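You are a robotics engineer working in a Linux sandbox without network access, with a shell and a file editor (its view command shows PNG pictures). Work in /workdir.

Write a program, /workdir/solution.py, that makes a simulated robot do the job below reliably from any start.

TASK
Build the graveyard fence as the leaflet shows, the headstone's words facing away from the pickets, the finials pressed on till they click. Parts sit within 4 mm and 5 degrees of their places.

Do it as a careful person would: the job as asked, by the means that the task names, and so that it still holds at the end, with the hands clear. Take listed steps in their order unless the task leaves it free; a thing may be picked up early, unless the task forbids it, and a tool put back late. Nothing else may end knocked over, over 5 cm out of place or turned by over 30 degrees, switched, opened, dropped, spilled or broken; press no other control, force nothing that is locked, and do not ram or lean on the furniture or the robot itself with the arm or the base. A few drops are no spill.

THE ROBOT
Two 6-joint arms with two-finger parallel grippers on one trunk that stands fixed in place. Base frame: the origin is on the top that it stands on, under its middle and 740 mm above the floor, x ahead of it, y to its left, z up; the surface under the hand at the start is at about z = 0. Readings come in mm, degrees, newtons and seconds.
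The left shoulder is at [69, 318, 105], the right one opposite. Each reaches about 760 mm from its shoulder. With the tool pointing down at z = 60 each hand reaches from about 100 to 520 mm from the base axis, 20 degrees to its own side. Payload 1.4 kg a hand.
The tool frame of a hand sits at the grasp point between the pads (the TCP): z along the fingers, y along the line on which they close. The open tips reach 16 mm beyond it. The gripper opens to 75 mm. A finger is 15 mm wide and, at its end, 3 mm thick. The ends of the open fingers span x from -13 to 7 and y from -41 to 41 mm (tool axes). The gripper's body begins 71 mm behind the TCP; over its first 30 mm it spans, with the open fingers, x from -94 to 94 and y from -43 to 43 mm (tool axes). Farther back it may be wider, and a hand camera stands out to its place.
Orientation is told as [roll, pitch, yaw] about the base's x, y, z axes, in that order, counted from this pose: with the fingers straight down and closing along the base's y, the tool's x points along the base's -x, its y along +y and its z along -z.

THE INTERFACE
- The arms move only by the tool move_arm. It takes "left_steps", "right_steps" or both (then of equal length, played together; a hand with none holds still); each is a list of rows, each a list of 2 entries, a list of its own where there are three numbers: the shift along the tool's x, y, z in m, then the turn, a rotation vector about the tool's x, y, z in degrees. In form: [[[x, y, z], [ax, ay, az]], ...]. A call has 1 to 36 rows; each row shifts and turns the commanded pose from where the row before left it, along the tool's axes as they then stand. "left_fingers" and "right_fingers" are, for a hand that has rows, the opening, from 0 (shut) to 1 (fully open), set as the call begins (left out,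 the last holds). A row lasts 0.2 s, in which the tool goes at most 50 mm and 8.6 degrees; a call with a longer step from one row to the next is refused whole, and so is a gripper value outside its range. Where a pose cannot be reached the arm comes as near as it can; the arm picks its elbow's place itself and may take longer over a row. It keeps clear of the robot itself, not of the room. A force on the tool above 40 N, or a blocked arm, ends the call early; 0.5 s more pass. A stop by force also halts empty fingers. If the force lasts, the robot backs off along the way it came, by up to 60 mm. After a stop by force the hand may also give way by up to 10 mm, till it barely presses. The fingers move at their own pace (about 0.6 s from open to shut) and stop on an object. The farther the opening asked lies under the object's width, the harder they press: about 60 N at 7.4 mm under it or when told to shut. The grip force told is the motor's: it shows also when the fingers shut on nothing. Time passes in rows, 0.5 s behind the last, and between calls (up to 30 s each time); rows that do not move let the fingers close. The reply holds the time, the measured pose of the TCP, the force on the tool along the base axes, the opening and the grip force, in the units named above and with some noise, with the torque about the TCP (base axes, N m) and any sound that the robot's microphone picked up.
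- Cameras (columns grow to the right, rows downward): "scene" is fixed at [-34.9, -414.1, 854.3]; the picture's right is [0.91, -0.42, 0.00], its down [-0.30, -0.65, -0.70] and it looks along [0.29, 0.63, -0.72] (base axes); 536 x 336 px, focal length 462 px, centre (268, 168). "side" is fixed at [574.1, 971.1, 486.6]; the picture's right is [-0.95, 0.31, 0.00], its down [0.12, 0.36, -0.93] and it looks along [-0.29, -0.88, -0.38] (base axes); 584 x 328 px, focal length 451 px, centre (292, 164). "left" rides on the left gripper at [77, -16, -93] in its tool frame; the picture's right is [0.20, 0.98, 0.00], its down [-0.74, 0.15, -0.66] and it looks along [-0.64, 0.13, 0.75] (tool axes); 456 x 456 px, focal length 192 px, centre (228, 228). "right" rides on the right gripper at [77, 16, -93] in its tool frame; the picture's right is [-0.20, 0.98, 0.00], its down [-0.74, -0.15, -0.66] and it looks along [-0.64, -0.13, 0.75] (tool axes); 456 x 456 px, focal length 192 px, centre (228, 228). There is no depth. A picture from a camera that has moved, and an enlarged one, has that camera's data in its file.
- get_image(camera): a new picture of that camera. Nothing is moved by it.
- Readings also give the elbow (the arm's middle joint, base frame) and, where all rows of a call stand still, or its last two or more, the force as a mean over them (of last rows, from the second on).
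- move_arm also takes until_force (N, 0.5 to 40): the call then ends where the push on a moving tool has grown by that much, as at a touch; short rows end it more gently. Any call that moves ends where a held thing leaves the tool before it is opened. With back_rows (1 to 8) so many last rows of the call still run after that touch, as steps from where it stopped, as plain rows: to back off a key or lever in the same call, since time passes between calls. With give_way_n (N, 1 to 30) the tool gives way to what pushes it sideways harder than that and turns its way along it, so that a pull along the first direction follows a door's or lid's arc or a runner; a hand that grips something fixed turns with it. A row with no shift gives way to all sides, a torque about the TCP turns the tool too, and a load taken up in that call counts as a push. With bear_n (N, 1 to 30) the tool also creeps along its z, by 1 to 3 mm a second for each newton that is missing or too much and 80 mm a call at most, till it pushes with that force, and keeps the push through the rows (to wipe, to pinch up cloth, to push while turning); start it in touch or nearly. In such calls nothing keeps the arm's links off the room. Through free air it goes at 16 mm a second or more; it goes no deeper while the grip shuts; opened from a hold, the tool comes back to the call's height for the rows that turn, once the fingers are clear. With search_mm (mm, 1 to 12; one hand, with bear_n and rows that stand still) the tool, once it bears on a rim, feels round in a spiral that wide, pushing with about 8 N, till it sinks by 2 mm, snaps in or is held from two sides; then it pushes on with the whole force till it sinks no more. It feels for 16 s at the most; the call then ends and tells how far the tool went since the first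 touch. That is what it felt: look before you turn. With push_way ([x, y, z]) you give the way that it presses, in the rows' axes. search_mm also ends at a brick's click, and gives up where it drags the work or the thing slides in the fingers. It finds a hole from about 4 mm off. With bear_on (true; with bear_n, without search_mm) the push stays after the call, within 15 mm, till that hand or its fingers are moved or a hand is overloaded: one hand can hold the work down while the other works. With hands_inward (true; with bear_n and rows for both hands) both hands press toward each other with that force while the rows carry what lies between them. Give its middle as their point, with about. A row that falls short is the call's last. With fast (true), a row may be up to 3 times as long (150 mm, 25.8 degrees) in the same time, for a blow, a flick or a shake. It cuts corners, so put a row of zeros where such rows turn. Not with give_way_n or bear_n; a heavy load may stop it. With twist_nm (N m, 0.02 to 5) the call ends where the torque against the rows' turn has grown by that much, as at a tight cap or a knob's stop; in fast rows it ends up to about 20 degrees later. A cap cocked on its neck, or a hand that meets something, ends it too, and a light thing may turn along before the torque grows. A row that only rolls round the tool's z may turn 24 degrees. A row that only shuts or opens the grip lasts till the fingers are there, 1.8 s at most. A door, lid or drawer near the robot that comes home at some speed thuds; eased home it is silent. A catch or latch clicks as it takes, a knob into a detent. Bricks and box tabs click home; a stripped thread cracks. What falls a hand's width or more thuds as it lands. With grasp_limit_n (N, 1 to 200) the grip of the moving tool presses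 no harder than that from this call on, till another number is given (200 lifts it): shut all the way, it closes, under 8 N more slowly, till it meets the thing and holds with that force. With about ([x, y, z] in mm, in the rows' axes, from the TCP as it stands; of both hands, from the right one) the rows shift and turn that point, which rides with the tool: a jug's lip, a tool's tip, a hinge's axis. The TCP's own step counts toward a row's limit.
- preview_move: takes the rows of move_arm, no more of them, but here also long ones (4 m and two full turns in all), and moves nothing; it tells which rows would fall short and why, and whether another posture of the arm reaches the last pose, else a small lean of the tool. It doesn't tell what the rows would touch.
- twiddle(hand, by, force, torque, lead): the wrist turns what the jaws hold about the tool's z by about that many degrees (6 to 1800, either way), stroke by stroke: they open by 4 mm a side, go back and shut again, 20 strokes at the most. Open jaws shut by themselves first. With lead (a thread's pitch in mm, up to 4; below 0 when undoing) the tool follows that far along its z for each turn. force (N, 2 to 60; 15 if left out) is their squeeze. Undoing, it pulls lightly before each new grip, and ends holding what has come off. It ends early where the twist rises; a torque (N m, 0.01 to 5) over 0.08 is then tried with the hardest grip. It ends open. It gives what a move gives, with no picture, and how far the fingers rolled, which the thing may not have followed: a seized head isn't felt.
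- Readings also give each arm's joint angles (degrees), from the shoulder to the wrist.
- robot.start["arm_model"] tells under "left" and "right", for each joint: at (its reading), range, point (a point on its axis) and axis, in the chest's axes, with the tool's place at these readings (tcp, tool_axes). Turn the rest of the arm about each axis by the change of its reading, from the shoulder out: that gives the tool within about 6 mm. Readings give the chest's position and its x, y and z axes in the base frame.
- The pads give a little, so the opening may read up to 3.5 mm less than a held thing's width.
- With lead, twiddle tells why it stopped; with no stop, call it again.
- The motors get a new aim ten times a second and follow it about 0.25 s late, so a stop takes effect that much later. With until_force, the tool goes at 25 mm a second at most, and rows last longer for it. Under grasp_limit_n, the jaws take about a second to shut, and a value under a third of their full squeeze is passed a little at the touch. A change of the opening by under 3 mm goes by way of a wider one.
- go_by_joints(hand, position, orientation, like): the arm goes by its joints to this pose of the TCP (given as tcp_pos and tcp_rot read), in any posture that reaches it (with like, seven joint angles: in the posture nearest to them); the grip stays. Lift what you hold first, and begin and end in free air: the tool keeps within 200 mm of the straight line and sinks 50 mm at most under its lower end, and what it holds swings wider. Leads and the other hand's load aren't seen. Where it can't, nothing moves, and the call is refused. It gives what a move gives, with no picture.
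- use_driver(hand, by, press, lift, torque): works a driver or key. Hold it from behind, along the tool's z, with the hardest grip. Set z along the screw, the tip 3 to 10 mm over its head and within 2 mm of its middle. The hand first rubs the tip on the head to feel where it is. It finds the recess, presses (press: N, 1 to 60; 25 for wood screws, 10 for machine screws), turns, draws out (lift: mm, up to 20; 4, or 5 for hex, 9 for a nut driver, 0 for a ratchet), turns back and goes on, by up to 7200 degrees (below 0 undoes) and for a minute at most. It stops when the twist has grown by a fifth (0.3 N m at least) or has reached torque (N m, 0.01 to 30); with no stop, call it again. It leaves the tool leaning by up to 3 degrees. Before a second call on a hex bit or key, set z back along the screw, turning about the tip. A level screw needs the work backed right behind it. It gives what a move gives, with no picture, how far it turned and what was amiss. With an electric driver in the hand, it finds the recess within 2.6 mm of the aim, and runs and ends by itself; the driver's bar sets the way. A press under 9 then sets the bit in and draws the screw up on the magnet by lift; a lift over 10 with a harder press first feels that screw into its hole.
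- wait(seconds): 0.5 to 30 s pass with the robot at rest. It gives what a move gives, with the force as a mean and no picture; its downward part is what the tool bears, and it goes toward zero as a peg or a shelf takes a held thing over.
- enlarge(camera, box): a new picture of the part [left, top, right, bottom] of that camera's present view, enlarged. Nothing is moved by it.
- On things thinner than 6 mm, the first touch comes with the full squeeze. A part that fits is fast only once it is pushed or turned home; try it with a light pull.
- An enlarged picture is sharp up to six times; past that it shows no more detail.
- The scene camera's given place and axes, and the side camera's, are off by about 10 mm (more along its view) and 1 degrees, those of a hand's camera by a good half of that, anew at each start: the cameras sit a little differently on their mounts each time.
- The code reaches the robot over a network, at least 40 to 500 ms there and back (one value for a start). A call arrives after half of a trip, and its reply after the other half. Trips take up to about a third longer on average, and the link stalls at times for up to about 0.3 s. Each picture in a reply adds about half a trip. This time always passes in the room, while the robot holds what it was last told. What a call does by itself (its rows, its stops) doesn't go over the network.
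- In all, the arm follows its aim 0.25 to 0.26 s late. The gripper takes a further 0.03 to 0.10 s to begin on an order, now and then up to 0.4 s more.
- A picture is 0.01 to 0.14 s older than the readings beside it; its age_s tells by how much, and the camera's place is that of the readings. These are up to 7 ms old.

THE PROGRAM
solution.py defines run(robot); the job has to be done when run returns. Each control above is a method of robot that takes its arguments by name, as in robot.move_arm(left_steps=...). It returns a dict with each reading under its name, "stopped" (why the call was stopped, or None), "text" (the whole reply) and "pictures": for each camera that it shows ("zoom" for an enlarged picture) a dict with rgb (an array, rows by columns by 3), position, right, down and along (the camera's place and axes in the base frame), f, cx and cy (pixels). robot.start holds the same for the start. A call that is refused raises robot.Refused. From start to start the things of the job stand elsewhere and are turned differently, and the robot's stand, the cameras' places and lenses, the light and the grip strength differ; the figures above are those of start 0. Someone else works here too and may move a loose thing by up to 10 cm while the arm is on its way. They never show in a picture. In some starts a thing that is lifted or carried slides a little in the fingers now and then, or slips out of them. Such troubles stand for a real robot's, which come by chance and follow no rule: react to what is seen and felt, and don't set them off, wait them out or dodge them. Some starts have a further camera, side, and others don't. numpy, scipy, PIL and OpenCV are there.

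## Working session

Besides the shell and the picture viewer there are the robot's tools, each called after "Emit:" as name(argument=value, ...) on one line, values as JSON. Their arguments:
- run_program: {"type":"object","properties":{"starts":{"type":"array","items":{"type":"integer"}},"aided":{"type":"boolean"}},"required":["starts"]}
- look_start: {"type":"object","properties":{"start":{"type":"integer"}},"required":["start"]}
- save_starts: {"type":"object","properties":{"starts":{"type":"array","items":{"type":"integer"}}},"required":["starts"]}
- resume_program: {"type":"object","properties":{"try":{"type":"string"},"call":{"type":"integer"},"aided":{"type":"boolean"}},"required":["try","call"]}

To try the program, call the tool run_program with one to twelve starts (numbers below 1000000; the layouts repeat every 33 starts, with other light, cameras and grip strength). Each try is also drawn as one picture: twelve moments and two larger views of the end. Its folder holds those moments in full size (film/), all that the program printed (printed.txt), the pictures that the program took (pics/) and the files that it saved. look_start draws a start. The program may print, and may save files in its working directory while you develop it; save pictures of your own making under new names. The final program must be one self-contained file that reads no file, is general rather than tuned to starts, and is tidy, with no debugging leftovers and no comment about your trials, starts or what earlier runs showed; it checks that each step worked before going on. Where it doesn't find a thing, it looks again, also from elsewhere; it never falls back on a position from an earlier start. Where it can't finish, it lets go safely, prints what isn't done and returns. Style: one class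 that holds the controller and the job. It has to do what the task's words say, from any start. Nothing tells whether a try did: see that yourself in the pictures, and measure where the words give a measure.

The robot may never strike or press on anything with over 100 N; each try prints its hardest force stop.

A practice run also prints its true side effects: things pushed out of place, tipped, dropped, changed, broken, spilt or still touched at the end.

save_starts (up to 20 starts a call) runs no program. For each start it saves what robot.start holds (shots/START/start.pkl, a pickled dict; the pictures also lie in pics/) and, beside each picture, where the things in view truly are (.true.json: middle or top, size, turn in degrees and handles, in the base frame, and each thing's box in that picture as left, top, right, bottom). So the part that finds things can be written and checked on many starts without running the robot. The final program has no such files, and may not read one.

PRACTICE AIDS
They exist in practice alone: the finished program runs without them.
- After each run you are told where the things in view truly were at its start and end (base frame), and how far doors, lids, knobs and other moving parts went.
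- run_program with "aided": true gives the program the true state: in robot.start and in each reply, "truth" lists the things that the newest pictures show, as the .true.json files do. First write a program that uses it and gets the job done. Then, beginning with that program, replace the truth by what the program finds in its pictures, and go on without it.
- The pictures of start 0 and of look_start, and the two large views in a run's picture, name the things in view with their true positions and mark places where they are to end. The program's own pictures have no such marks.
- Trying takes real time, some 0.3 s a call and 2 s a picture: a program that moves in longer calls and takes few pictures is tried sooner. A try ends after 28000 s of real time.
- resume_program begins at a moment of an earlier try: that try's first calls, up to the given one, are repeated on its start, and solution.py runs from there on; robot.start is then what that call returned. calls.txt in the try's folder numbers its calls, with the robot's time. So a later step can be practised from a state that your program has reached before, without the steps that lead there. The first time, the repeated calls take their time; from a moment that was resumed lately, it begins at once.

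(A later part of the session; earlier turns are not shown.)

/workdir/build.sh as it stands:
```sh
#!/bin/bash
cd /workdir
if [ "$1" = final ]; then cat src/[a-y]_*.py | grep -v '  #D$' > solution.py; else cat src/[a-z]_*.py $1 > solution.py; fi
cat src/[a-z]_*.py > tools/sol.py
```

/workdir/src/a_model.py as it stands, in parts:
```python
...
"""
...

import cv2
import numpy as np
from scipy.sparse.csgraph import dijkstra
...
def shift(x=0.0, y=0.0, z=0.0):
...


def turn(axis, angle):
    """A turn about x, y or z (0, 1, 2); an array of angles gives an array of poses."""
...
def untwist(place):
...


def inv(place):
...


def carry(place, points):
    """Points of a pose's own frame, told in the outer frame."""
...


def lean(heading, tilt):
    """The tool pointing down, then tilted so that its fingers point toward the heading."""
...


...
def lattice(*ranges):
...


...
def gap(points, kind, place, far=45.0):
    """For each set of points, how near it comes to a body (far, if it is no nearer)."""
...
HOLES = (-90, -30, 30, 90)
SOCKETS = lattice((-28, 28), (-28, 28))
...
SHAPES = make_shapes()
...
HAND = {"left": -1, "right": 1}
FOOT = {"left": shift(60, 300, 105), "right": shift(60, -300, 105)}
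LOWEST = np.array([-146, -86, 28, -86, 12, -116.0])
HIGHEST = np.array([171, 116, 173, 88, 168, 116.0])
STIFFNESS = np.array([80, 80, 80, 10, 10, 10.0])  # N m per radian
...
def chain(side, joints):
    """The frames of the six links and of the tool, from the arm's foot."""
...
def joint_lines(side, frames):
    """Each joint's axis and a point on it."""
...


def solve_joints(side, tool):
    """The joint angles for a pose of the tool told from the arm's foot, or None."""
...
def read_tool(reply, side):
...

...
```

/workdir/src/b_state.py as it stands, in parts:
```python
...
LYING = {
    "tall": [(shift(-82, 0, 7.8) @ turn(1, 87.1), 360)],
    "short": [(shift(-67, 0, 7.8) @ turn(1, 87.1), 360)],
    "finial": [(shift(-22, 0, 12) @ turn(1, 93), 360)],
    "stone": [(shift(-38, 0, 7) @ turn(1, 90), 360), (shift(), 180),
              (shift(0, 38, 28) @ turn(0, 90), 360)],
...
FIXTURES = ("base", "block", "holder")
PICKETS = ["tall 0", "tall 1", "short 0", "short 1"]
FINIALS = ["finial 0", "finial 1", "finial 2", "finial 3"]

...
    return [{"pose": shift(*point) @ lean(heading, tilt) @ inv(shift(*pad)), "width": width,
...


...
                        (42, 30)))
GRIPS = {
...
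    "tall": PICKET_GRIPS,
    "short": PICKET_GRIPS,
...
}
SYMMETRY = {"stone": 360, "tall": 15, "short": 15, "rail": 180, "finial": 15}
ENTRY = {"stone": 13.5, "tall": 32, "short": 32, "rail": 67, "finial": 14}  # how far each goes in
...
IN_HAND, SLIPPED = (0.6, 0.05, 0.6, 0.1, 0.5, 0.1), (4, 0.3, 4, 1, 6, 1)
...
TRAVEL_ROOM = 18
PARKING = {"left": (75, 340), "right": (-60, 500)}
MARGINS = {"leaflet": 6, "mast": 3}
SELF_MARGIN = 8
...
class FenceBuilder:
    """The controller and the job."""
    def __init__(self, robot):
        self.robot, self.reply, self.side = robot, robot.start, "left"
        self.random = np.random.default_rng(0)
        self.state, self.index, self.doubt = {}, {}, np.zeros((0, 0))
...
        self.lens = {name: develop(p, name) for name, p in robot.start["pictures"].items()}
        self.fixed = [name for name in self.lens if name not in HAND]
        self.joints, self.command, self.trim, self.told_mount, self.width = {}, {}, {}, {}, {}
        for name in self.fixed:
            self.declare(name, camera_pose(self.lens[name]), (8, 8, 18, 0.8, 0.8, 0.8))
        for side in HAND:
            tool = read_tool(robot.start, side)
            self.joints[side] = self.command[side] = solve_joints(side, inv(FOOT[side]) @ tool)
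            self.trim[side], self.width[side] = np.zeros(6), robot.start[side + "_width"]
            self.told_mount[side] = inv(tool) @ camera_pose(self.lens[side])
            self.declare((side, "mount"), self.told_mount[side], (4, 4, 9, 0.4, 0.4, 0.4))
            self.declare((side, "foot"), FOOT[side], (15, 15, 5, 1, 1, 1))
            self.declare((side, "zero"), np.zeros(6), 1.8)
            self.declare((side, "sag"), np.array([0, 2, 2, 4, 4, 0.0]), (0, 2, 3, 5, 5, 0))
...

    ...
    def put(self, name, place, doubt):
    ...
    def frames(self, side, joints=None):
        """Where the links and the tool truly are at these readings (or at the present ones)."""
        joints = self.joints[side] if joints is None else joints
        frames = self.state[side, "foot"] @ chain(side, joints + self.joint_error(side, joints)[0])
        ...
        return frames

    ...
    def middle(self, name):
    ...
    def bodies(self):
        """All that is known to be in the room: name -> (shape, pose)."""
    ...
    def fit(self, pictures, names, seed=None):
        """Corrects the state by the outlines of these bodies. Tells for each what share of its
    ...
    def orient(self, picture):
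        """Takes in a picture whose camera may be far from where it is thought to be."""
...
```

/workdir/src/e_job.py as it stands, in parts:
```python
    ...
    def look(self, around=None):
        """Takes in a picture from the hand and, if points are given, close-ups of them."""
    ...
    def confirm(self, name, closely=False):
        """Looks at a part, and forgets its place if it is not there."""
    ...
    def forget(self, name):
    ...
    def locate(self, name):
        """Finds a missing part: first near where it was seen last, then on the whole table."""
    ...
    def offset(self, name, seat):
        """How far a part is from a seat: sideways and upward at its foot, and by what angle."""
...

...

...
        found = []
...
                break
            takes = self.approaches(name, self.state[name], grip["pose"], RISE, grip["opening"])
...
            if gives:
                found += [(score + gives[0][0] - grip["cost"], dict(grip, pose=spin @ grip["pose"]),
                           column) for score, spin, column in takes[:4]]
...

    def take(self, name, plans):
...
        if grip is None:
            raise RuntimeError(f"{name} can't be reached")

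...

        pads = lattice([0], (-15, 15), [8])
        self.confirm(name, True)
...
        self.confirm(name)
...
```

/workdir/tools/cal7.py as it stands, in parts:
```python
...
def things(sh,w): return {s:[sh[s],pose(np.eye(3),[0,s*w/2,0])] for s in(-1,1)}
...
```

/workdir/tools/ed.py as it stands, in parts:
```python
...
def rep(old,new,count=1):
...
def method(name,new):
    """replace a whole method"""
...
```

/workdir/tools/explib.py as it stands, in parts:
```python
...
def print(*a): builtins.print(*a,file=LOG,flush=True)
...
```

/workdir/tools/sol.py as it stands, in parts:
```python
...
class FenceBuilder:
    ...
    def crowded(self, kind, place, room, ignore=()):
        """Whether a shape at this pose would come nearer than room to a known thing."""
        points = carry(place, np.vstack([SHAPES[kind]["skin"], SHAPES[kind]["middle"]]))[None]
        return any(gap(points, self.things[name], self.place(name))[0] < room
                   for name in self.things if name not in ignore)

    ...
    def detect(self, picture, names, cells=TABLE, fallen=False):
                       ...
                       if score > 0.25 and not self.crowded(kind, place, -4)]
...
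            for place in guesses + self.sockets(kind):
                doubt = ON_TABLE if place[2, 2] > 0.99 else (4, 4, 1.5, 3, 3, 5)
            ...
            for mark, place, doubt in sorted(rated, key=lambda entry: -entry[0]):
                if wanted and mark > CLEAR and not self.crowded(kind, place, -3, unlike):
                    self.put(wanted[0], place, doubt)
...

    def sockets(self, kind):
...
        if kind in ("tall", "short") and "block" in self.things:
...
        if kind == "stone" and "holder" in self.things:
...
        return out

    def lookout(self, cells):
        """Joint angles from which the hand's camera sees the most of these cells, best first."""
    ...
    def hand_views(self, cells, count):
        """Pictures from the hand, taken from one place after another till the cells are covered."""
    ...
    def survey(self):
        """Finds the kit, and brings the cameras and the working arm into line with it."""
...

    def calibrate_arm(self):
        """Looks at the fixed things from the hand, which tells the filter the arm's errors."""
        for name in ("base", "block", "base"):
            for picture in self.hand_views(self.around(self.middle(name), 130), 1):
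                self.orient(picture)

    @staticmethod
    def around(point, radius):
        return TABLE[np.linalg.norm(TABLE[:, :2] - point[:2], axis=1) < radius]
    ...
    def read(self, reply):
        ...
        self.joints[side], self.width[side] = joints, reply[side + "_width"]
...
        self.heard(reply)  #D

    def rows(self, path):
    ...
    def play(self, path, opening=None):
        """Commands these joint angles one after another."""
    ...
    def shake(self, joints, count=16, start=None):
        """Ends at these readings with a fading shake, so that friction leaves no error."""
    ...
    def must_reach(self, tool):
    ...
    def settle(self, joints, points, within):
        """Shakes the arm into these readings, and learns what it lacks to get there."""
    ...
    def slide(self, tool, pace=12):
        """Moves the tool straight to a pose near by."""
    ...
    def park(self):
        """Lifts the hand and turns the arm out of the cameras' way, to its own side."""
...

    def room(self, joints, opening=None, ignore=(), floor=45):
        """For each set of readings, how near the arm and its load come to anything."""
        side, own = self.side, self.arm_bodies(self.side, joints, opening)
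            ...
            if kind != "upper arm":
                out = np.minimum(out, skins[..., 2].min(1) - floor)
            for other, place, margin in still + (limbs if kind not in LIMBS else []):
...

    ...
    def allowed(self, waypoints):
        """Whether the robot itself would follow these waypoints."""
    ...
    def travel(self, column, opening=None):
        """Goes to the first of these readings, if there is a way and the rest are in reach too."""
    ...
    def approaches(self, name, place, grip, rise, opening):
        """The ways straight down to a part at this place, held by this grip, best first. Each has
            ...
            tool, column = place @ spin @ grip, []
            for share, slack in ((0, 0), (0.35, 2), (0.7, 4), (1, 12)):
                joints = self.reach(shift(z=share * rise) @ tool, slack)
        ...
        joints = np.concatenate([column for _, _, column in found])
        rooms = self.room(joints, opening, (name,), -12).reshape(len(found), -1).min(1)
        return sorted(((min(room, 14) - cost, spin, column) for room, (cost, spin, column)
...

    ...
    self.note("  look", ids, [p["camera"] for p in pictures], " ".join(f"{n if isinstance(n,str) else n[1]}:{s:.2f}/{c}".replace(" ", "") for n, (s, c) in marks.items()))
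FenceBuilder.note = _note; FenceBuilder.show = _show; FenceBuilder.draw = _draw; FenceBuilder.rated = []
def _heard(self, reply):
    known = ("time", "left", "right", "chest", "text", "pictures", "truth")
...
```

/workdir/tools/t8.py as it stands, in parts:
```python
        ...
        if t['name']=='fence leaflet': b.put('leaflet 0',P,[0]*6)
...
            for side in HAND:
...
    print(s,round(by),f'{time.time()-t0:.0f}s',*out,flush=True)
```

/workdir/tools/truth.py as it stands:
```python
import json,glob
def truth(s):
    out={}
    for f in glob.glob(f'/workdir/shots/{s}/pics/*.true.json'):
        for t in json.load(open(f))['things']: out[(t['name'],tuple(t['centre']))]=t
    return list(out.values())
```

View /workdir/runs/011_start2/film.png

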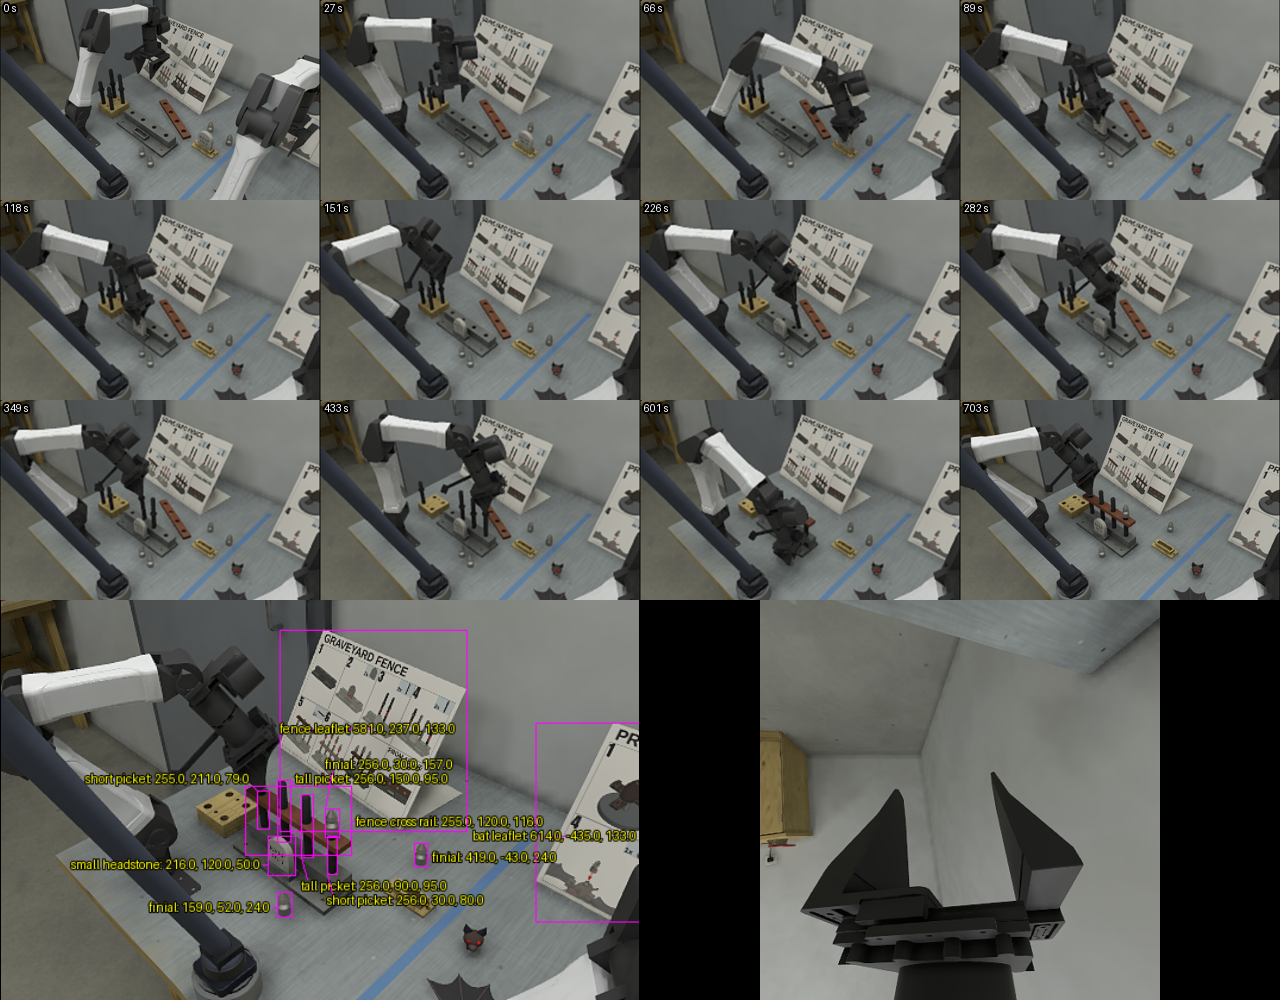

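```bash
cd /workdir && PYTHONPATH=tools python3 - <<'EOF'
from ed import *
b=open('src/b_state.py').read()
i,j=b.index('def grips('),b.index('SYMMETRY =')
b=b[:i]+'''def grips(points, pad, headings, tilts, best, width, openings):
    """Ways to hold a part: the tool's pose on it, a cost, the width held and the opening. The
    first point and the first opening are the best ones."""
    return [{"pose": shift(*point) @ lean(heading, tilt) @ inv(shift(*pad)), "width": width,
             "opening": opening, "cost": abs(tilt - best) / 5 + (openings[0] - opening) / 4
             + np.linalg.norm(np.subtract(point, points[0])) / 10}
            for point in points for heading in headings for tilt in tilts for opening in openings]


PICKET_GRIPS = (grips([(0, 0, 119)], (-2, 0, 4), [0], (25, 35, 45), 40, 16, [42])
                + grips([(0, 0, 116), (0, 0, 72)], (0, 0, 11), [0], range(50, 131, 10), 40, 16,
                        (42, 30)))
GRIPS = {
    "stone": grips([(0, 0, 54)], (-2, 0, 3), (-90, 90), (-15, 0, 15, 30, 45), 15, 14, [40])
    + grips([(0, 0, 40)], (0, 0, 11.5), (0, 180), range(50, 111, 10), 40, 56, [75]),
    "tall": PICKET_GRIPS,
    "short": PICKET_GRIPS,
    "rail": grips([(0, y, 8) for y in (0, -30, 30, -60, 60, -90, 90)], (0, 0, 10.5), [90],
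                  (-10, 0, 8, 14, 20, 28), 10, 32, (58, 45)),
    "finial": grips([(0, 0, 12)], (0, 0, 8), [0], (-28, -20, -10, 0, 10, 18, 26, 34, 45, 60, 75, 90),
                    24, 23, (46, 35)),
}
'''+b[j:]
b=b.replace('''        self.things, self.fitted, self.held = {}, set(), None
''','''        self.things, self.last_seen, self.seats, self.clicked = {}, {}, {}, set()
        self.held = self.grip = None
''')
open('src/b_state.py','w').write(b)
rep('''        self.heard(reply)  #D
''','''        if any(sound in str(reply.get("heard")) for sound in ("snap", "click")):
            self.clicked.add(self.held)
        self.heard(reply)  #D
''')
method('sockets','''
    def sockets(self, kind):
        """The poses in which the block, the holder or the fence itself may keep such a part."""
        out = [self.seat(name) for name in self.seats
               if name.split()[0] == kind and name in self.last_seen and name not in self.things]
        if kind in ("tall", "short") and "block" in self.things:
            out += [self.state["block"] @ shift(x, y, 6) for x, y in SOCKETS]
        if kind == "stone" and "holder" in self.things:
            out.append(self.state["holder"] @ shift(z=6))
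        return out
''')
rep('''not self.crowded(kind, place, -3, FIXTURES):''','''not self.crowded(kind, place, -3, unlike):''')
rep('''            rated = []
''','''            rated, unlike = [], [name for name in self.things if self.things[name] != kind]
''')
e=open('src/e_job.py').read()
e=e[:e.index('    def plans(')]+'''    def in_place(self, name):
        aside, above, angle = self.offset(name, self.seat(name))
        self.note(" OFFSET", name, np.array([aside, above, angle]), name in self.clicked)  #D
        return (aside < 3 and abs(above) < 2.2 and angle < 4
                and (name not in FINIALS or name in self.clicked))

    def plans(self, name, seat, entry):
        """The ways to take a part that also let it be set down at a seat, best first. Each has
        a score, a grip and the readings on the way down to the part."""
        found = []
        for grip in sorted(GRIPS[self.things[name]], key=lambda grip: grip["cost"]):
            if found and grip["cost"] > 23 - max(plan[0] for plan in found):
                break
            takes = self.approaches(name, self.state[name], grip["pose"], RISE, grip["opening"])
            gives = takes and self.approaches(name, seat, grip["pose"], entry + HOVER,
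                                              grip["width"] + RELEASE)
            if gives:
                found += [(score + gives[0][0] - grip["cost"], dict(grip, pose=spin @ grip["pose"]),
                           column) for score, spin, column in takes[:4]]
        return sorted(found, key=lambda plan: -plan[0])

    def take(self, name, plans):
        """Grips a part, looking at it on the way down."""
        self.note(" plans", name, [(round(float(p[0])), round(p[1]["cost"], 1)) for p in plans[:4]])  #D
        grip = next((grip for _, grip, column in plans[:14]
                     if self.travel(column, grip["opening"])), None)
        if grip is None:
            raise RuntimeError(f"{name} can't be reached")

        def over(height):
            return shift(z=height) @ self.state[name] @ grip["pose"]

        pads = lattice([0], (-15, 15), [8])
        self.confirm(name, True)
        self.slide(over(22))
        self.settle(self.must_reach(over(22)), pads, (grip["opening"] - grip["width"]) / 4)
        self.shake(self.must_reach(over(0)), 18, self.joints[self.side])
        self.confirm(name)
        self.settle(self.must_reach(over(0)), pads, 1.8)
        self.note(" grasp", name, untwist(self.state[name]), "err", untwist(inv(over(0)) @ self.tool()), self.joints[self.side])  #D
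        off = carry(inv(self.tool()) @ over(0), [0, 0, 0])
        self.play([self.command[self.side]] * 3, 0)
        self.held, self.grip = name, grip
        self.put(name, shift(off[0], 0, off[2]) @ inv(grip["pose"]), (2, 0.4, 2, 1.5, 2, 1.5))
        self.check_grip()

    def gripping(self):
        return -4.5 < self.width[self.side] - self.grip["width"] < 3

    def check_grip(self):
        if not self.gripping():
            raise RuntimeError(f"{self.held} is not held well")

    def lift(self):
        self.shake(self.must_reach(shift(z=14) @ self.tool()), 6, self.joints[self.side])
        self.slide(shift(z=RISE - 12) @ self.tool(), 16)
        self.check_grip()
        self.look(self.skin(self.held))
        self.note(" inhand", untwist(self.state[self.held] @ self.grip["pose"]), self.width[self.side])  #D

    def bring(self, seat, entry):
        """Carries the held part to above a seat. Tells its turn about its own axis there."""
        ways = self.approaches(self.held, seat, inv(self.state[self.held]), entry + HOVER,
                               self.grip["width"] + RELEASE)
        spin = next((spin for _, spin, column in ways[:10] if self.travel(column)), None)
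        if spin is None:
            raise RuntimeError(f"there is no way to set {self.held} down")
        self.check_grip()
        self.look()
        return spin

    def line_up(self, seat, height):
        """Holds the part's foot right over a seat; seat() tells where that is now thought to be."""
        name = self.held
        skin = SHAPES[self.things[name]]["skin"]
        foot = skin[(carry(seat(), skin)[:, 2] < seat()[2, 3] + 5) & (np.abs(skin[:, 1]) < 50)]
        for round_ in range(4):
            tool = shift(z=height) @ seat() @ inv(self.state[name])
            joints, points = self.must_reach(tool), carry(self.state[name], foot)
            miss = self.miss(joints, points)
            self.note("  line", round(miss, 1), untwist(inv(seat()) @ self.place(name)), "inhand", untwist(self.state[name] @ self.grip["pose"]))  #D
            if round_ and miss < 2:
                return
            if miss > 8:
                self.shake(joints, 18, self.joints[self.side])
            self.settle(joints, points, 1.7)
            self.check_grip()
            self.look(np.r_[self.skin(name), carry(seat(), foot) + [0, 0, height - 20]])

    def lower(self, seat, height, count):
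        """Works the held part down toward this height over its seat. Tells how high it is left."""
        side, tool = self.side, shift(z=height) @ seat @ inv(self.state[self.held])
        self.shake(self.must_reach(tool), count, self.command[side] - self.trim[side])
        self.note("  lower", height, untwist(inv(seat) @ self.place(self.held)), self.reply[side + "_wrist_force"], self.width[side])  #D
        self.check_grip()
        return self.offset(self.held, seat)[1]

    def press(self, seat):
        """Pushes the held part straight down, harder each time, till it is home."""
        name, side = self.held, self.side
        joints = self.must_reach(seat @ inv(self.state[name]))
        frames = chain(side, joints)
        axes, points = joint_lines(side, frames)
        give = np.degrees(np.cross(axes, points - carry(frames[6], [0, 0, 8]))[:, 2] / STIFFNESS)
        for force in (6, 10, 15, 20) if name in FINIALS else (5,):
            if name in self.clicked or name not in FINIALS and self.offset(name, seat)[1] < 1:
                return
            if not self.allowed([joints + give * (force + 2) / 1000]):
                return
            self.shake(joints + give * force / 1000, 10, self.command[side] - self.trim[side])
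            self.note("  press", force, untwist(inv(seat) @ self.place(name)), self.reply[side + "_wrist_force"], self.width[side])  #D

    def enter(self, name):
        """Brings the held part to its seat and starts it in."""
        entry = ENTRY[self.things[name]]
        spin = self.bring(self.seat(name), entry)

        def seat():
            return self.seat(name) @ spin

        for _ in range(4):
            self.line_up(seat, entry + 5)
            if self.lower(seat(), entry - 11, 16) < entry - 5 and self.offset(name, seat())[0] < 6:
                return
            self.slide(shift(z=entry + 8 - self.offset(name, seat())[1]) @ self.tool())
            self.look()
        raise RuntimeError(f"{name} does not go in")

    def push_home(self, name):
        """Takes a part that has been started in all the way down, and lets it go."""
        seat, spins = self.seat(name), turn(2, np.arange(0, 360, SYMMETRY[self.things[name]]))
        spins = turn(2, np.arange(360)) if len(spins) > 2 else spins
        seat = max(seat @ spins, key=lambda place: place[:3, 0] @ self.place(name)[:3, 0])
        if self.offset(name, seat)[1] > 36:
            self.lower(seat, 26, 20)
        if self.lower(seat, -4, 14) > 8:
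            self.lower(seat, -4, 14)
        self.press(seat)
        self.let_go(ENTRY[self.things[name]] + HOVER)

    def let_go(self, rise=RISE):
        """Takes the push off, opens the fingers, lifts the hand and looks at the part."""
        name, side = self.held, self.side
        self.play(np.linspace(self.command[side], self.joints[side] + self.trim[side], 3)[1:])
        place = self.place(name)
        self.play([self.command[side]] * 2, min(self.width[side] + RELEASE, 75))
        self.held = None
        self.put(name, place, (1.5, 1.5, 3, 1.5, 1.5, 1.5))
        self.slide(shift(z=max(rise, RISE)) @ self.tool(), 16)
        self.confirm(name, True)

    # ------------------------------------------------------------ parts that lie badly

    def foresee(self, name, place):
        """The score with which a part that lies at this place can be fitted in its turn."""
        kept = dict(self.state), self.side, self.held
        for other in list(self.seats)[:list(self.seats).index(name)]:
            self.state[other] = self.seat(other)
        self.state[name], self.side, self.held = place, "left", None
        plans = self.plans(name, self.seat(name), ENTRY[self.things[name]])
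        self.state, self.side, self.held = kept
        return plans[0][0] if plans else -np.inf

    def free_places(self, name):
        """Poses on the bare table beside the base from which a part is easy to fit."""
        kind, base = self.things[name], self.state["base"][:3, 3]
        rest = LYING[kind][0][0] if kind in ("tall", "short") else shift()
        cells = self.around(base, 230)[::3]
        cells = cells[np.linalg.norm(cells - FOOT["left"][:3, 3], axis=1) > 230]
        tried = 0
        for cell in sorted(cells, key=lambda cell: np.linalg.norm(cell - self.middle(name))):
            for heading in [0] if kind == "finial" else self.random.permutation(8)[:4] * 45:
                place = shift(*cell[:2]) @ turn(2, heading) @ rest
                if tried < 40 and not self.crowded(kind, place, 32, (name,)):
                    tried += 1
                    if self.foresee(name, place) > EASY[kind]:
                        yield place

    def set_down(self, place):
        place = place @ self.bring(place, 20)
        self.line_up(lambda: place, 7)
        self.lower(place, -2, 14)
        self.let_go()

    def relocate(self, name):
        """Moves a part to a free place, with the right hand if the left one can't."""
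        for side in ("left", "right"):
            for place in islice(self.free_places(name), 8):
                self.side = side
                plans = self.plans(name, place, 20)
                self.side = "left"
                if plans:
                    self.note(" RELOCATE", name, side, untwist(place))  #D
                    self.change_hand(side)
                    self.take(name, self.plans(name, place, 20))
                    self.lift()
                    self.set_down(place)
                    self.change_hand("left")
                    return
        raise RuntimeError(f"no hand can get at {name}")

    def change_hand(self, side):
        if side != self.side:
            self.park()
            self.side = side
            self.calibrate_arm()

    def back_off(self):
        """After a mishap: brings the command back to where the arm is, and gets clear."""
        side, reply = self.side, self.reply
        if self.held and not self.gripping():
            self.forget(self.held)
        with suppress(self.robot.Refused):
            joints = solve_joints(side, inv(FOOT[side]) @ read_tool(reply, side))
            self.read(self.robot.go_by_joints(
                hand=side, position=reply[side + "_tcp_pos"], orientation=reply[side + "_tcp_rot"],
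                like=reply[side + "_joint angles"]))
            self.command[side] = joints
        with suppress(RuntimeError, self.robot.Refused):
            if not self.held:
                self.play([self.command[side]] * 2, min(self.width[side] + RELEASE, 75))
            raised = self.must_reach(shift(z=40) @ self.tool())
            here, there = self.room(np.array([self.joints[side], raised]))
            if here < min(there + 2, TRAVEL_ROOM - 4):
                self.slide(shift(z=40) @ self.tool())

    # ------------------------------------------------------------ the job

    def attempt(self, step, *args):
        """Runs a step and tells what it returns; after a mishap, gets clear and tells None."""
        try:
            return step(*args)
        except (RuntimeError, self.robot.Refused) as mishap:
            print(f"Setback: {mishap}")
            self.note("MISHAP", mishap, self.width[self.side], self.tool()[:3, 3])  #D
            self.back_off()
            self.checkpoint("")  #D
            return None

    def empty_hand(self):
        """Puts down what a failed attempt has left in the hand."""
        if self.held:
            for place in self.free_places(self.held):
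                if self.approaches(self.held, place, inv(self.state[self.held]), 20 + HOVER,
                                   self.grip["width"] + RELEASE):
                    self.set_down(place)
                    break
            else:
                raise RuntimeError(f"there is no place to put {self.held} down")
        self.change_hand("left")

    def make_handy(self, name):
        """Moves a loose part in good time if it would be out of reach in its turn."""
        self.empty_hand()
        self.locate(name)
        score = self.foresee(name, self.state[name])
        self.note(" foresee", name, round(score, 1))  #D
        if score < EASY[self.things[name]] - 7:
            self.relocate(name)
        return True

    def fit_part(self, name, afresh):
        """One try at putting a part in its place. Tells whether it is there."""
        if self.held != name or self.side != "left" or afresh:
            self.empty_hand()
            self.locate(name)
            if self.in_place(name):
                return True
            plans = self.plans(name, self.seat(name), ENTRY[self.things[name]])
            if not plans:
                self.relocate(name)
                return False
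            self.take(name, plans)
            if not self.started(name):
                self.lift()
        if not self.started(name):
            self.enter(name)
        self.push_home(name)
        return self.in_place(name)

    def started(self, name):
        aside, above, angle = self.offset(name, self.seat(name))
        return aside < 5 and above < ENTRY[self.things[name]] - 5 and angle < 10

    def read_leaflet(self):
        """Gives each part its seat, in the leaflet's order: name -> (what it sits on, where)."""
        self.seats["stone"] = "base", shift(-40, 0, 12)
        base, foot = self.state["base"], FOOT["left"][:3, 3]
        for names, holes in ((PICKETS[:2], HOLES[1:3]), (PICKETS[2:], HOLES[::3])):
            names = sorted(names, key=lambda name: name in self.things
                           and np.linalg.norm(self.middle(name) - base[:3, 3]))
            holes = sorted(holes, key=lambda y: -np.linalg.norm(carry(base, [0, y, 0]) - foot))
            self.seats.update({name: ("base", shift(0, y, 12)) for name, y in zip(names, holes)})
        pickets = list(self.seats)[1:]
        self.seats["rail"] = "base", shift(z=110)
        for name, picket in zip(FINIALS, pickets[2:] + pickets[:2]):
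            top = SHAPES[picket.split()[0]]["high"][2]
            self.seats[name] = picket, shift(z=top - ENTRY["finial"])

    def assemble(self):
        for name in self.seats:
            self.note("=====", name); self.checkpoint(name)  #D
            if not any(self.attempt(self.fit_part, name, k % 3 == 2) for k in range(8)):
                if name not in FINIALS:
                    return

    def build(self):
        self.survey()
        self.read_leaflet()
        self.checkpoint("")  #D
        for name in FINIALS + ["rail"]:
            any(self.attempt(self.make_handy, name) for _ in range(3))
        self.assemble()
        self.park()


def run(robot):
    FenceBuilder(robot).build()
'''
open('src/e_job.py','w').write(e)
rep('import cv2\nimport numpy','from contextlib import suppress\nfrom itertools import islice\n\nimport cv2\nimport numpy')
rep('RISE, HOVER = 55, 22','RISE, HOVER, RELEASE = 55, 22, 16\nEASY = {"stone": 5, "tall": 5, "short": 5, "rail": 0, "finial": 14}')
rep('''        self.bend = {side: np.zeros(6) for side in HAND}
''','')
rep("self.joints[side] - self.bend[side] if joints","self.joints[side] if joints")
rep("FLEX = 0.11  # how far the links bend under a load, as a share of how far the motors give\n","")
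rep("((0, 0), (0.35, 2), (0.7, 6), (1, 10))","((0, 0), (0.35, 2), (0.7, 4), (1, 12))")
EOF
./build.sh; cd tools; python3 - <<'EOF'
s=open('t8.py').read()
s=s[:s.index("    b.seats={")]+'''    b.read_leaflet();out=[];b.note=lambda *a:0
    for n in ['rail']+FINIALS:
        if n not in b.things: continue
        f=b.foresee(n,b.state[n]);o=f"{f:.0f}"
        if f<EASY[b.things[n]]-7:
            o+=f"({n}{b.state[n][:2,3].round()}"
            for side in HAND:
                b.side=side;got=None
                if side=='right': q=b.joints['left'];b.joints['left']=np.array([-75,-10,90,60,90,0.])
                for P in islice(b.free_places(n),4):
                    pl=b.plans(n,P,20)
                    if pl: got=f" {side}:{pl[0][0]:.0f}/c{pl[0][1]['cost']:.0f}->{P[:2,3].round()}";break
                o+=got or f" {side}:NO"
            b.side='left';b.joints['left']=q;o+=")"
        out.append(o)
    print(s,round(by),f'{time.time()-t0:.0f}s',*out,flush=True)
'''
open('t8.py','w').write(s)
EOF
(timeout 550 python3 t8.py 0 3 4 5 6 7 8 10 13 14 16 > o1.txt &  timeout 550 python3 t8.py 17 18 19 20 23 24 27 28 29 31 > o2.txt; wait); cat o1.txt o2.txt
```

```text
0 375 4s 15 21 18 -inf(finial 2[156. 230.] left:0/c7->[120.  80.] right:19/c0->[120.  80.]) 19
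3 325 2s 2 20 20 20 18
4 425 5s 12 1(finial 0[136. 192.] left:9/c8->[160.  20.] right:21/c0->[160.  20.]) 18 14 18
5 425 8s 12 20 20 1(finial 2[321. 260.] left:22/c0->[340. 280.] right:3/c7->[340. 280.]) 1(finial 3[130. 187.] left:8/c8->[240.  40.] right:21/c0->[240.  40.])
6 425 7s 12 -inf(finial 0[122. 217.] left:NO right:14/c2->[160.  20.]) 19 18 18
7 325 5s 17 17 15 2(finial 2[ 75. -33.] left:8/c9->[100. -20.] right:15/c4->[100. -20.]) 19
8 425 5s 13 15 19 3(finial 2[137. 186.] left:10/c8->[120.  80.] right:21/c0->[120.  80.]) 18
10 325 7s 12 20 20 -inf(finial 2[134. 209.] left:NO right:18/c4->[140.  80.]) 19
13 325 11s 16 -inf(finial 0[180. 250.] left:NO right:NO) 16 18 19
14 525 4s 8 18 12 15 18
16 425 10s 13 19 -inf(finial 1[174. 287.] left:NO right:-1/c5->[340. 220.]) 17 15
17 325 5s -inf(rail[140. 234.] left:0/c13->[100.  40.] right:6/c8->[100.  40.]) 20 17 18 18
18 525 9s 7 18 -inf(finial 1[150. 233.] left:NO right:19/c2->[240. 140.]) 16 11
19 375 4s 16 7(finial 0[138. 181.] left:14/c6->[140.  60.] right:22/c0->[140.  60.]) 19 16 19
20 525 8s 9 20 -inf(finial 1[161. 265.] left:NO right:20/c5->[180. 120.]) 18 16
23 525 11s 7 21 21 5(finial 2[ 27. 166.] left:12/c5->[180. 120.] right:20/c0->[180. 120.]) -inf(finial 3[158. 343.] left:NO right:NO)
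24 325 3s 16 -10(finial 0[306. 147.] left:19/c3->[340. 120.] right:8/c0->[340. 120.]) 20 21 20
27 425 4s 13 12 20 9 18
28 325 8s 14 3(finial 0[128. 183.] left:10/c7->[80. 60.] right:15/c2->[80. 60.]) 16 10 19
29 425 4s 6 20 19 16 16
31 425 6s 11 20 19 3(finial 2[ 24. 169.] left:12/c8->[100.  80.] right:21/c0->[100.  80.]) 12
```

```bash
cd /workdir && PYTHONPATH=tools python3 - <<'EOF'
from ed import *
rep('''ignore=(), floor=45):
        """For each set of readings, how near the arm and its load come to anything."""''','''ignore=(), height=None):
        """For each set of readings, how near the arm and its load come to anything. The table
        counts as TRAVEL_ROOM away at the given height, or else at the arm's travelling height."""''')
rep("skins[..., 2].min(1) - floor)","skins[..., 2].min(1) * TRAVEL_ROOM / (height or HEIGHT[side]))")
rep("opening, (name,), -12)","opening, (name,), 4)")
rep('TRAVEL_ROOM = 18\n','TRAVEL_ROOM = 18\nHEIGHT = {"left": 63, "right": 105}  # above the loose things on each arm\'s side\n')
rep('''                    24, 23, (46, 35)),''','''                    24, 23, (46, 35)) + grips([(0, 0, 28)], (-1, 0, 7), [0], (45, 55), 20, 22, (46, 35)),''')
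rep('"rail": 0, "finial": 14}','"rail": 3, "finial": 16}')
rep('''        return any(gap(points, self.things[name], self.place(name))[0] < room
                   for name in self.things if name not in ignore)''','''        return any(gap(points, *body)[0] < room for name, body in self.bodies().items()
                   if name not in ignore
                   and (name in self.things or room > 0 and body[0] in ("mast", "shoulder")))''')
rep("LOWEST = np.array([-146, -86, 28,","LOWEST = np.array([-146, -86, 24,")
method('relocate','''
    def relocate(self, name):
        """Moves a part to a free place, with the hand that gets at it best."""
        options = []
        for place in islice(self.free_places(name), 10):
            for self.side, cost in (("right", 5), ("left", 0)):
                options += [(plan[0] - cost, self.side, place)
                            for plan in self.plans(name, place, 20)[:1]]
            if len(options) >= 6:
                break
        if not options:
            raise RuntimeError(f"no hand can get at {name}")
        _, side, place = max(options, key=lambda option: option[0])
        self.note(" RELOCATE", name, side, round(_), untwist(place))  #D
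        self.change_hand(side)
        self.take(name, self.plans(name, place, 20))
        self.lift()
        self.set_down(place)
        self.change_hand("left")
''')
method('change_hand','''
    def change_hand(self, side):
        if side != self.side:
            self.park()
            self.side = side
        if side not in self.calibrated:
            self.calibrate_arm()
''')
method('calibrate_arm','''
    def calibrate_arm(self):
        """Looks at the base from the hand, which tells the filter the arm's errors."""
        for y in (-110, 130, 0):
            for picture in self.hand_views(self.around(carry(self.state["base"], [0, y, 0]), 130), 1):
                self.orient(picture)
        self.calibrated.add(self.side)
''')
rep('''        self.held = self.grip = None
''','''        self.held, self.grip, self.calibrated = None, None, set()
''')
EOF
./build.sh; cd tools; python3 - <<'EOF'
s=open('t8.py').read()
s=s[:s.index("            for side in HAND:")]+'''            q=b.joints['left'];b.joints['left']=np.array([-75,-10,90,60,90,0.]);keep=dict(b.state)
            for late in (0,1):
                if late:
                    for m in list(b.seats)[:6 if n!='rail' else 5]: b.state[m]=b.seat(m)
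                Ps=list(islice(b.free_places(n),3))
                for side in HAND:
                    b.side=side
                    pl=[(p[0],p[1]['cost'],P) for P in Ps for p in b.plans(n,P,20)[:1]]
                    if pl: p=max(pl,key=lambda p:p[0]);o+=f" {'late-'*late}{side[0]}:{p[0]:.0f}/c{p[1]:.0f}"
                b.side='left'
            b.state=keep;b.joints['left']=q;o+=")"
        out.append(o)
    print(s,round(by),f'{time.time()-t0:.0f}s',*out,flush=True)
'''
open('t8.py','w').write(s)
EOF
(timeout 550 python3 t8.py 0 3 4 5 6 7 8 10 13 14 16 > o1.txt &  timeout 550 python3 t8.py 17 18 19 20 23 24 27 28 29 31 > o2.txt; wait); cat o1.txt o2.txt
```

```text
0 375 13s 12 21 18 -inf(finial 2[156. 230.] l:0/c7 r:20/c0 late-l:0/c7 late-r:19/c0) 19
3 325 2s 2 20 20 20 18
4 425 17s 8 1(finial 0[136. 192.] l:9/c8 r:21/c0 late-l:6/c5 late-r:21/c0) 18 15 18
5 425 32s 8 20 20 1(finial 2[321. 260.] l:22/c0 r:10/c5 late-l:7/c10 late-r:-0/c8) 1(finial 3[130. 187.] l:9/c8 r:21/c0 late-l:8/c8 late-r:21/c0)
6 425 16s 10 -inf(finial 0[122. 217.] r:14/c2 late-r:14/c2) 19 18 18
7 325 4s 13 17 18 10 19
8 425 18s 9 15 19 3(finial 2[137. 186.] l:10/c8 r:21/c0 late-l:10/c7 late-r:21/c0) 18
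10 325 15s 10 20 20 -inf(finial 2[134. 209.] r:18/c4 late-r:18/c4) 19
13 325 16s 13 -inf(finial 0[180. 250.] r:9/c5 late-r:9/c5) 17 18 19
14 525 5s 3 18 12 15 18
16 425 17s 9 19 -inf(finial 1[174. 287.] r:7/c5 late-r:1/c5) 17 15
17 325 13s -inf(rail[140. 234.] l:1/c13 r:1/c8 late-l:1/c13 late-r:1/c8) 20 17 18 18
18 525 16s 3 18 -inf(finial 1[150. 233.] r:21/c4 late-r:21/c4) 16 11
19 375 16s 13 7(finial 0[138. 181.] l:14/c6 r:22/c0 late-l:12/c3 late-r:22/c0) 19 16 19
20 525 16s 4 20 -inf(finial 1[161. 265.] r:19/c2 late-r:19/c2) 18 16
23 525 27s 3 21 21 5(finial 2[ 27. 166.] l:12/c5 r:21/c0 late-l:12/c5 late-r:21/c0) -inf(finial 3[158. 343.])
24 325 15s 13 -10(finial 0[306. 147.] l:19/c3 r:10/c1 late-l:-2/c12) 20 21 20
27 425 19s 8 12 20 9(finial 2[326. 250.] l:22/c0 r:13/c4 late-l:12/c4 late-r:6/c8) 18
28 325 19s 11 3(finial 0[128. 183.] l:11/c5 r:20/c0 late-l:10/c7 late-r:20/c0) 16 14 19
29 425 3s 6 20 19 16 16
31 425 16s 8 20 19 3(finial 2[ 24. 169.] l:12/c8 r:21/c0 late-l:12/c8 late-r:21/c0) 12
```

```bash
cd /workdir && sed -i 's/"rail": 3, "finial": 16}/"rail": 0, "finial": 16}/' src/b_state.py && ./build.sh
```

```text
(no output)
```

Emit:
run_program(starts=[0,3,5,14])

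```text
start 0: the program ran to its end; ended at 879 s after 326 calls; force stops 0; side effects: none; picture: runs/012_start0/film.png
truly, at the start (base frame, mm): short picket middle [222.0, 403.0, 74.0], turned -90.0 degrees; tall picket middle [278.0, 403.0, 89.0], turned -90.0 degrees; tall picket middle [278.0, 347.0, 89.0], turned -90.0 degrees; short picket middle [222.0, 347.0, 74.0], turned -90.0 degrees; fence cross rail middle [383.0, 285.0, 6.0], turned 59.0 degrees; small headstone middle [330.0, -35.0, 44.0], turned -90.0 degrees; finial middle [229.0, -25.0, 24.0], turned 98.0 degrees; finial middle [348.0, 100.0, 24.0], turned -2.0 degrees; finial middle [156.0, 230.0, 24.0], turned 46.0 degrees; finial middle [430.0, -66.0, 24.0], turned -124.0 degrees; bat head middle [312.0, -173.0, 25.0], turned -150.0 degrees; bat body middle [257.0, -385.0, 42.0], turned -180.0 degrees; right bat wing middle [234.0, -226.0, 8.0], turned 180.0 degrees; bat leaflet middle [614.0, -385.0, 133.0], turned -90.0 degrees
truly, at the end (base frame, mm): short picket middle [256.0, 260.0, 80.0], turned -131.0 degrees; tall picket middle [256.0, 200.0, 95.0], turned -136.0 degrees; tall picket middle [256.0, 140.0, 95.0], turned -170.0 degrees; short picket middle [256.0, 80.0, 80.0], turned -121.0 degrees; fence cross rail middle [256.0, 169.0, 116.0], turned -90.0 degrees; small headstone middle [216.0, 170.0, 50.0], turned -90.0 degrees; finial middle [256.0, 80.0, 157.0], turned 106.0 degrees; finial middle [256.0, 200.0, 187.0], turned 59.0 degrees; finial middle [156.0, 230.0, 24.0], turned 46.0 degrees; finial middle [256.0, 260.0, 157.0], turned -91.0 degrees; bat body middle [257.0, -385.0, 42.0], turned -180.0 degrees
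Setback: no hand can get at finial 2
Setback: no hand can get at finial 2
Setback: no hand can get at finial 2
Setback: no hand can get at finial 2
Setback: no hand can get at finial 2
Setback: no hand can get at finial 2
Setback: no hand can get at finial 2
Setback: no hand can get at finial 2
Setback: no hand can get at finial 2
Setback: no hand can get at finial 2
Setback: no hand can get at finial 2

start 3: the program ran to its end; ended at 630 s after 353 calls; force stops 0; side effects: none; picture: runs/012_start3/film.png
truly, at the start (base frame, mm): short picket middle [222.0, 353.0, 74.0], turned -90.0 degrees; tall picket middle [278.0, 353.0, 89.0], turned -90.0 degrees; tall picket middle [278.0, 298.0, 89.0], turned -81.0 degrees; short picket middle [222.0, 297.0, 74.0], turned -90.0 degrees; fence cross rail middle [317.0, 134.0, 6.0], turned -90.0 degrees; small headstone middle [330.0, -85.0, 44.0], turned -90.0 degrees; finial middle [381.0, 77.0, 24.0], turned -90.0 degrees; finial middle [140.0, 28.0, 24.0], turned 91.0 degrees; finial middle [154.0, -92.0, 24.0], turned 55.0 degrees; finial middle [269.0, -152.0, 24.0], turned -82.0 degrees; bat head middle [312.0, -223.0, 25.0], turned -150.0 degrees; fence leaflet middle [585.0, 236.0, 133.0], turned -103.0 degrees; right bat wing middle [234.0, -277.0, 8.0], turned 180.0 degrees; bat body middle [257.0, -435.0, 42.0], turned 180.0 degrees; bat leaflet middle [614.0, -435.0, 133.0], turned -90.0 degrees
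truly, at the end (base frame, mm): short picket middle [256.0, 210.0, 80.0], turned -94.0 degrees; tall picket middle [256.0, 150.0, 95.0], turned -150.0 degrees; tall picket middle [256.0, 90.0, 95.0], turned -139.0 degrees; short picket middle [256.0, 30.0, 80.0], turned -106.0 degrees; fence cross rail middle [256.0, 120.0, 116.0], turned -90.0 degrees; small headstone middle [216.0, 120.0, 50.0], turned -89.0 degrees; finial middle [256.0, 150.0, 187.0], turned -58.0 degrees; finial middle [256.0, 210.0, 157.0], turned 139.0 degrees; finial middle [256.0, 30.0, 157.0], turned 98.0 degrees; finial middle [256.0, 90.0, 187.0], turned -64.0 degrees; bat body middle [257.0, -435.0, 42.0], turned 180.0 degrees

start 5: the program ran to its end; ended at 1119 s after 467 calls; force stops 0; side effects: none; picture: runs/012_start5/film.png
truly, at the start (base frame, mm): short picket middle [222.0, 453.0, 74.0], turned -90.0 degrees; tall picket middle [278.0, 453.0, 89.0], turned -90.0 degrees; tall picket middle [278.0, 397.0, 89.0], turned -90.0 degrees; short picket middle [222.0, 397.0, 74.0], turned -90.0 degrees; fence cross rail middle [398.0, 358.0, 6.0], turned 96.0 degrees; small headstone middle [330.0, 15.0, 44.0], turned -90.0 degrees; finial middle [541.0, 64.0, 24.0], turned 0.0 degrees; finial middle [132.0, 43.0, 24.0], turned 30.0 degrees; finial middle [321.0, 260.0, 24.0], turned 99.0 degrees; finial middle [130.0, 187.0, 24.0], turned -141.0 degrees; bat body middle [257.0, -335.0, 42.0], turned -180.0 degrees; bat leaflet middle [614.0, -335.0, 133.0], turned -90.0 degrees; bat head middle [312.0, -123.0, 25.0], turned -150.0 degrees; right bat wing middle [234.0, -176.0, 8.0], turned 180.0 degrees
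truly, at the end (base frame, mm): short picket middle [256.0, 310.0, 80.0], turned -133.0 degrees; tall picket middle [256.0, 250.0, 95.0], turned -146.0 degrees; tall picket middle [256.0, 190.0, 95.0], turned -153.0 degrees; short picket middle [256.0, 130.0, 80.0], turned -145.0 degrees; fence cross rail middle [256.0, 219.0, 116.0], turned 89.0 degrees; small headstone middle [216.0, 220.0, 50.0], turned -90.0 degrees; finial middle [256.0, 250.0, 187.0], turned -45.0 degrees; finial middle [256.0, 130.0, 157.0], turned 58.0 degrees; finial middle [321.0, 260.0, 24.0], turned 99.0 degrees; finial middle [256.0, 310.0, 157.0], turned 58.0 degrees
Setback: a pose was out of reach
Setback: finial 1 can't be reached
Setback: finial 1 can't be reached
Setback: no hand can get at finial 2
Setback: no hand can get at finial 2
Setback: no hand can get at finial 2
Setback: there is no way to set stone down
Setback: there is no way to set stone down
Setback: no hand can get at finial 2
Setback: no hand can get at finial 2
Setback: no hand can get at finial 2
Setback: no hand can get at finial 2
Setback: no hand can get at finial 2
Setback: no hand can get at finial 2
Setback: no hand can get at finial 2
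Setback: no hand can get at finial 2

start 14: the program crashed; ended at 86 s after 62 calls; force stops 0; side effects: none; picture: runs/012_start14/film.png
truly, at the start (base frame, mm): short picket middle [222.0, 553.0, 74.0], turned -90.0 degrees; tall picket middle [278.0, 553.0, 89.0], turned -90.0 degrees; tall picket middle [278.0, 497.0, 89.0], turned -90.0 degrees; short picket middle [222.0, 497.0, 74.0], turned -90.0 degrees; fence cross rail middle [343.0, 345.0, 6.0], turned 79.0 degrees; small headstone middle [330.0, 115.0, 44.0], turned -90.0 degrees; finial middle [71.0, 101.0, 24.0], turned 39.0 degrees; finial middle [177.0, 450.0, 24.0], turned 91.0 degrees; finial middle [185.0, 145.0, 24.0], turned 178.0 degrees; finial middle [179.0, 45.0, 24.0], turned 124.0 degrees; bat body middle [257.0, -235.0, 42.0], turned -180.0 degrees; fence leaflet middle [540.0, 415.0, 133.0], turned -96.0 degrees; bat leaflet middle [614.0, -235.0, 133.0], turned -90.0 degrees; right bat wing middle [234.0, -76.0, 8.0], turned 180.0 degrees; bat head middle [312.0, -23.0, 25.0], turned -150.0 degrees
truly, at the end (base frame, mm): short picket middle [222.0, 553.0, 74.0], turned -90.0 degrees; tall picket middle [278.0, 553.0, 89.0], turned -90.0 degrees; tall picket middle [278.0, 497.0, 89.0], turned -90.0 degrees; short picket middle [222.0, 497.0, 74.0], turned -90.0 degrees; fence cross rail middle [343.0, 345.0, 6.0], turned 79.0 degrees; small headstone middle [330.0, 115.0, 44.0], turned -90.0 degrees; finial middle [71.0, 101.0, 24.0], turned 39.0 degrees; finial middle [177.0, 450.0, 24.0], turned 91.0 degrees; finial middle [185.0, 145.0, 24.0], turned 178.0 degrees; finial middle [179.0, 45.0, 24.0], turned 124.0 degrees; fence leaflet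 middle [540.0, 415.0, 133.0], turned -96.0 degrees; bat head middle [312.0, -23.0, 25.0], turned -150.0 degrees; right bat wing middle [234.0, -76.0, 8.0], turned 180.0 degrees
Traceback (most recent call last):
  File "solution.py", line 1569, in run
    FenceBuilder(robot).build()
    ~~~~~~~~~~~~~~~~~~~~~~~~~^^
  File "solution.py", line 1559, in build
    self.survey()
    ~~~~~~~~~~~^^
  File "solution.py", line 977, in survey
    self.read_words()
    ~~~~~~~~~~~~~~~^^
  File "solution.py", line 953, in read_words
    raise RuntimeError("the headstone's words can't be seen")
RuntimeError: the headstone's words can't be seen
```

```bash
cd /workdir; cat > tools/sum.sh <<'EOF'
#!/bin/bash
for d in /workdir/runs/$1*; do n=$(basename $d); echo "## $n $(tail -1 $d/dbg.txt | cut -d']' -f1) ok: $(grep -c OFFSET $d/dbg.txt)"; sed -E 's/ +/ /g; s/\[ /[/g; s/ \]/]/g; s/\. / /g; s/\.\]/]/g; s/^\[([0-9]+) [0-9]+s [0-9]+r\]/\1/' $d/dbg.txt | grep -E "MISHAP|RELOCATE|!!|END|SLID" | grep -v "{'heard': 'snap'}" | cut -c1-${2:-170} | head -${3:-14}; done
EOF
chmod +x tools/sum.sh; tools/sum.sh 012
```

```text
## 012_start0 [324 871s 1277r ok: 26
19 MISHAP no hand can get at finial 2 75.1 [215.5 243.2 178.2]
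21 MISHAP no hand can get at finial 2 75.1 [216 242.5 179.8]
23 MISHAP no hand can get at finial 2 75.1 [215.9 242.9 179.4]
279 MISHAP no hand can get at finial 2 37.6 [249.8 246.4 203.6]
281 MISHAP no hand can get at finial 2 53.6 [250.2 246.1 205.8]
283 MISHAP no hand can get at finial 2 69.7 [250 246.3 204.8]
285 MISHAP no hand can get at finial 2 74.7 [250.1 246 205.4]
287 MISHAP no hand can get at finial 2 74.7 [249.9 246 205]
289 MISHAP no hand can get at finial 2 74.7 [249.9 246 205]
291 MISHAP no hand can get at finial 2 74.7 [249.9 245.9 205]
293 MISHAP no hand can get at finial 2 74.7 [249.9 245.9 205]
## 012_start14 [62 86s 107r ok: 0
## 012_start3 [351 622s 860r ok: 20
## 012_start5 [465 1113s 1590r ok: 27
19 RELOCATE finial 1 right 11 [260 40 0 0 0 0]
48 MISHAP a pose was out of reach 46.0 [154.6 209.2 31]
54 RELOCATE finial 1 right 16 [180 120 0 0 0 0]
67 MISHAP finial 1 can't be reached 62.0 [307.4 -734.3 256.8]
71 RELOCATE finial 1 right 16 [180 120 0 0 0 0]
84 MISHAP finial 1 can't be reached 75.0 [308.4 -732.5 263.8]
88 MISHAP no hand can get at finial 2 75.0 [148.8 628 272]
90 MISHAP no hand can get at finial 2 75.0 [148.8 628.3 271.9]
92 MISHAP no hand can get at finial 2 75.0 [148.8 628.3 271.8]
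107 MISHAP there is no way to set stone down 13.2 [353.5 40.7 103]
109 MISHAP there is no way to set stone down 13.2 [352.4 42.7 142.9]
412 MISHAP no hand can get at finial 2 37.6 [282.2 333.6 204.9]
414 MISHAP no hand can get at finial 2 53.6 [283.4 334.4 207.8]
416 MISHAP no hand can get at finial 2 69.6 [283 333.9 206.6]
```

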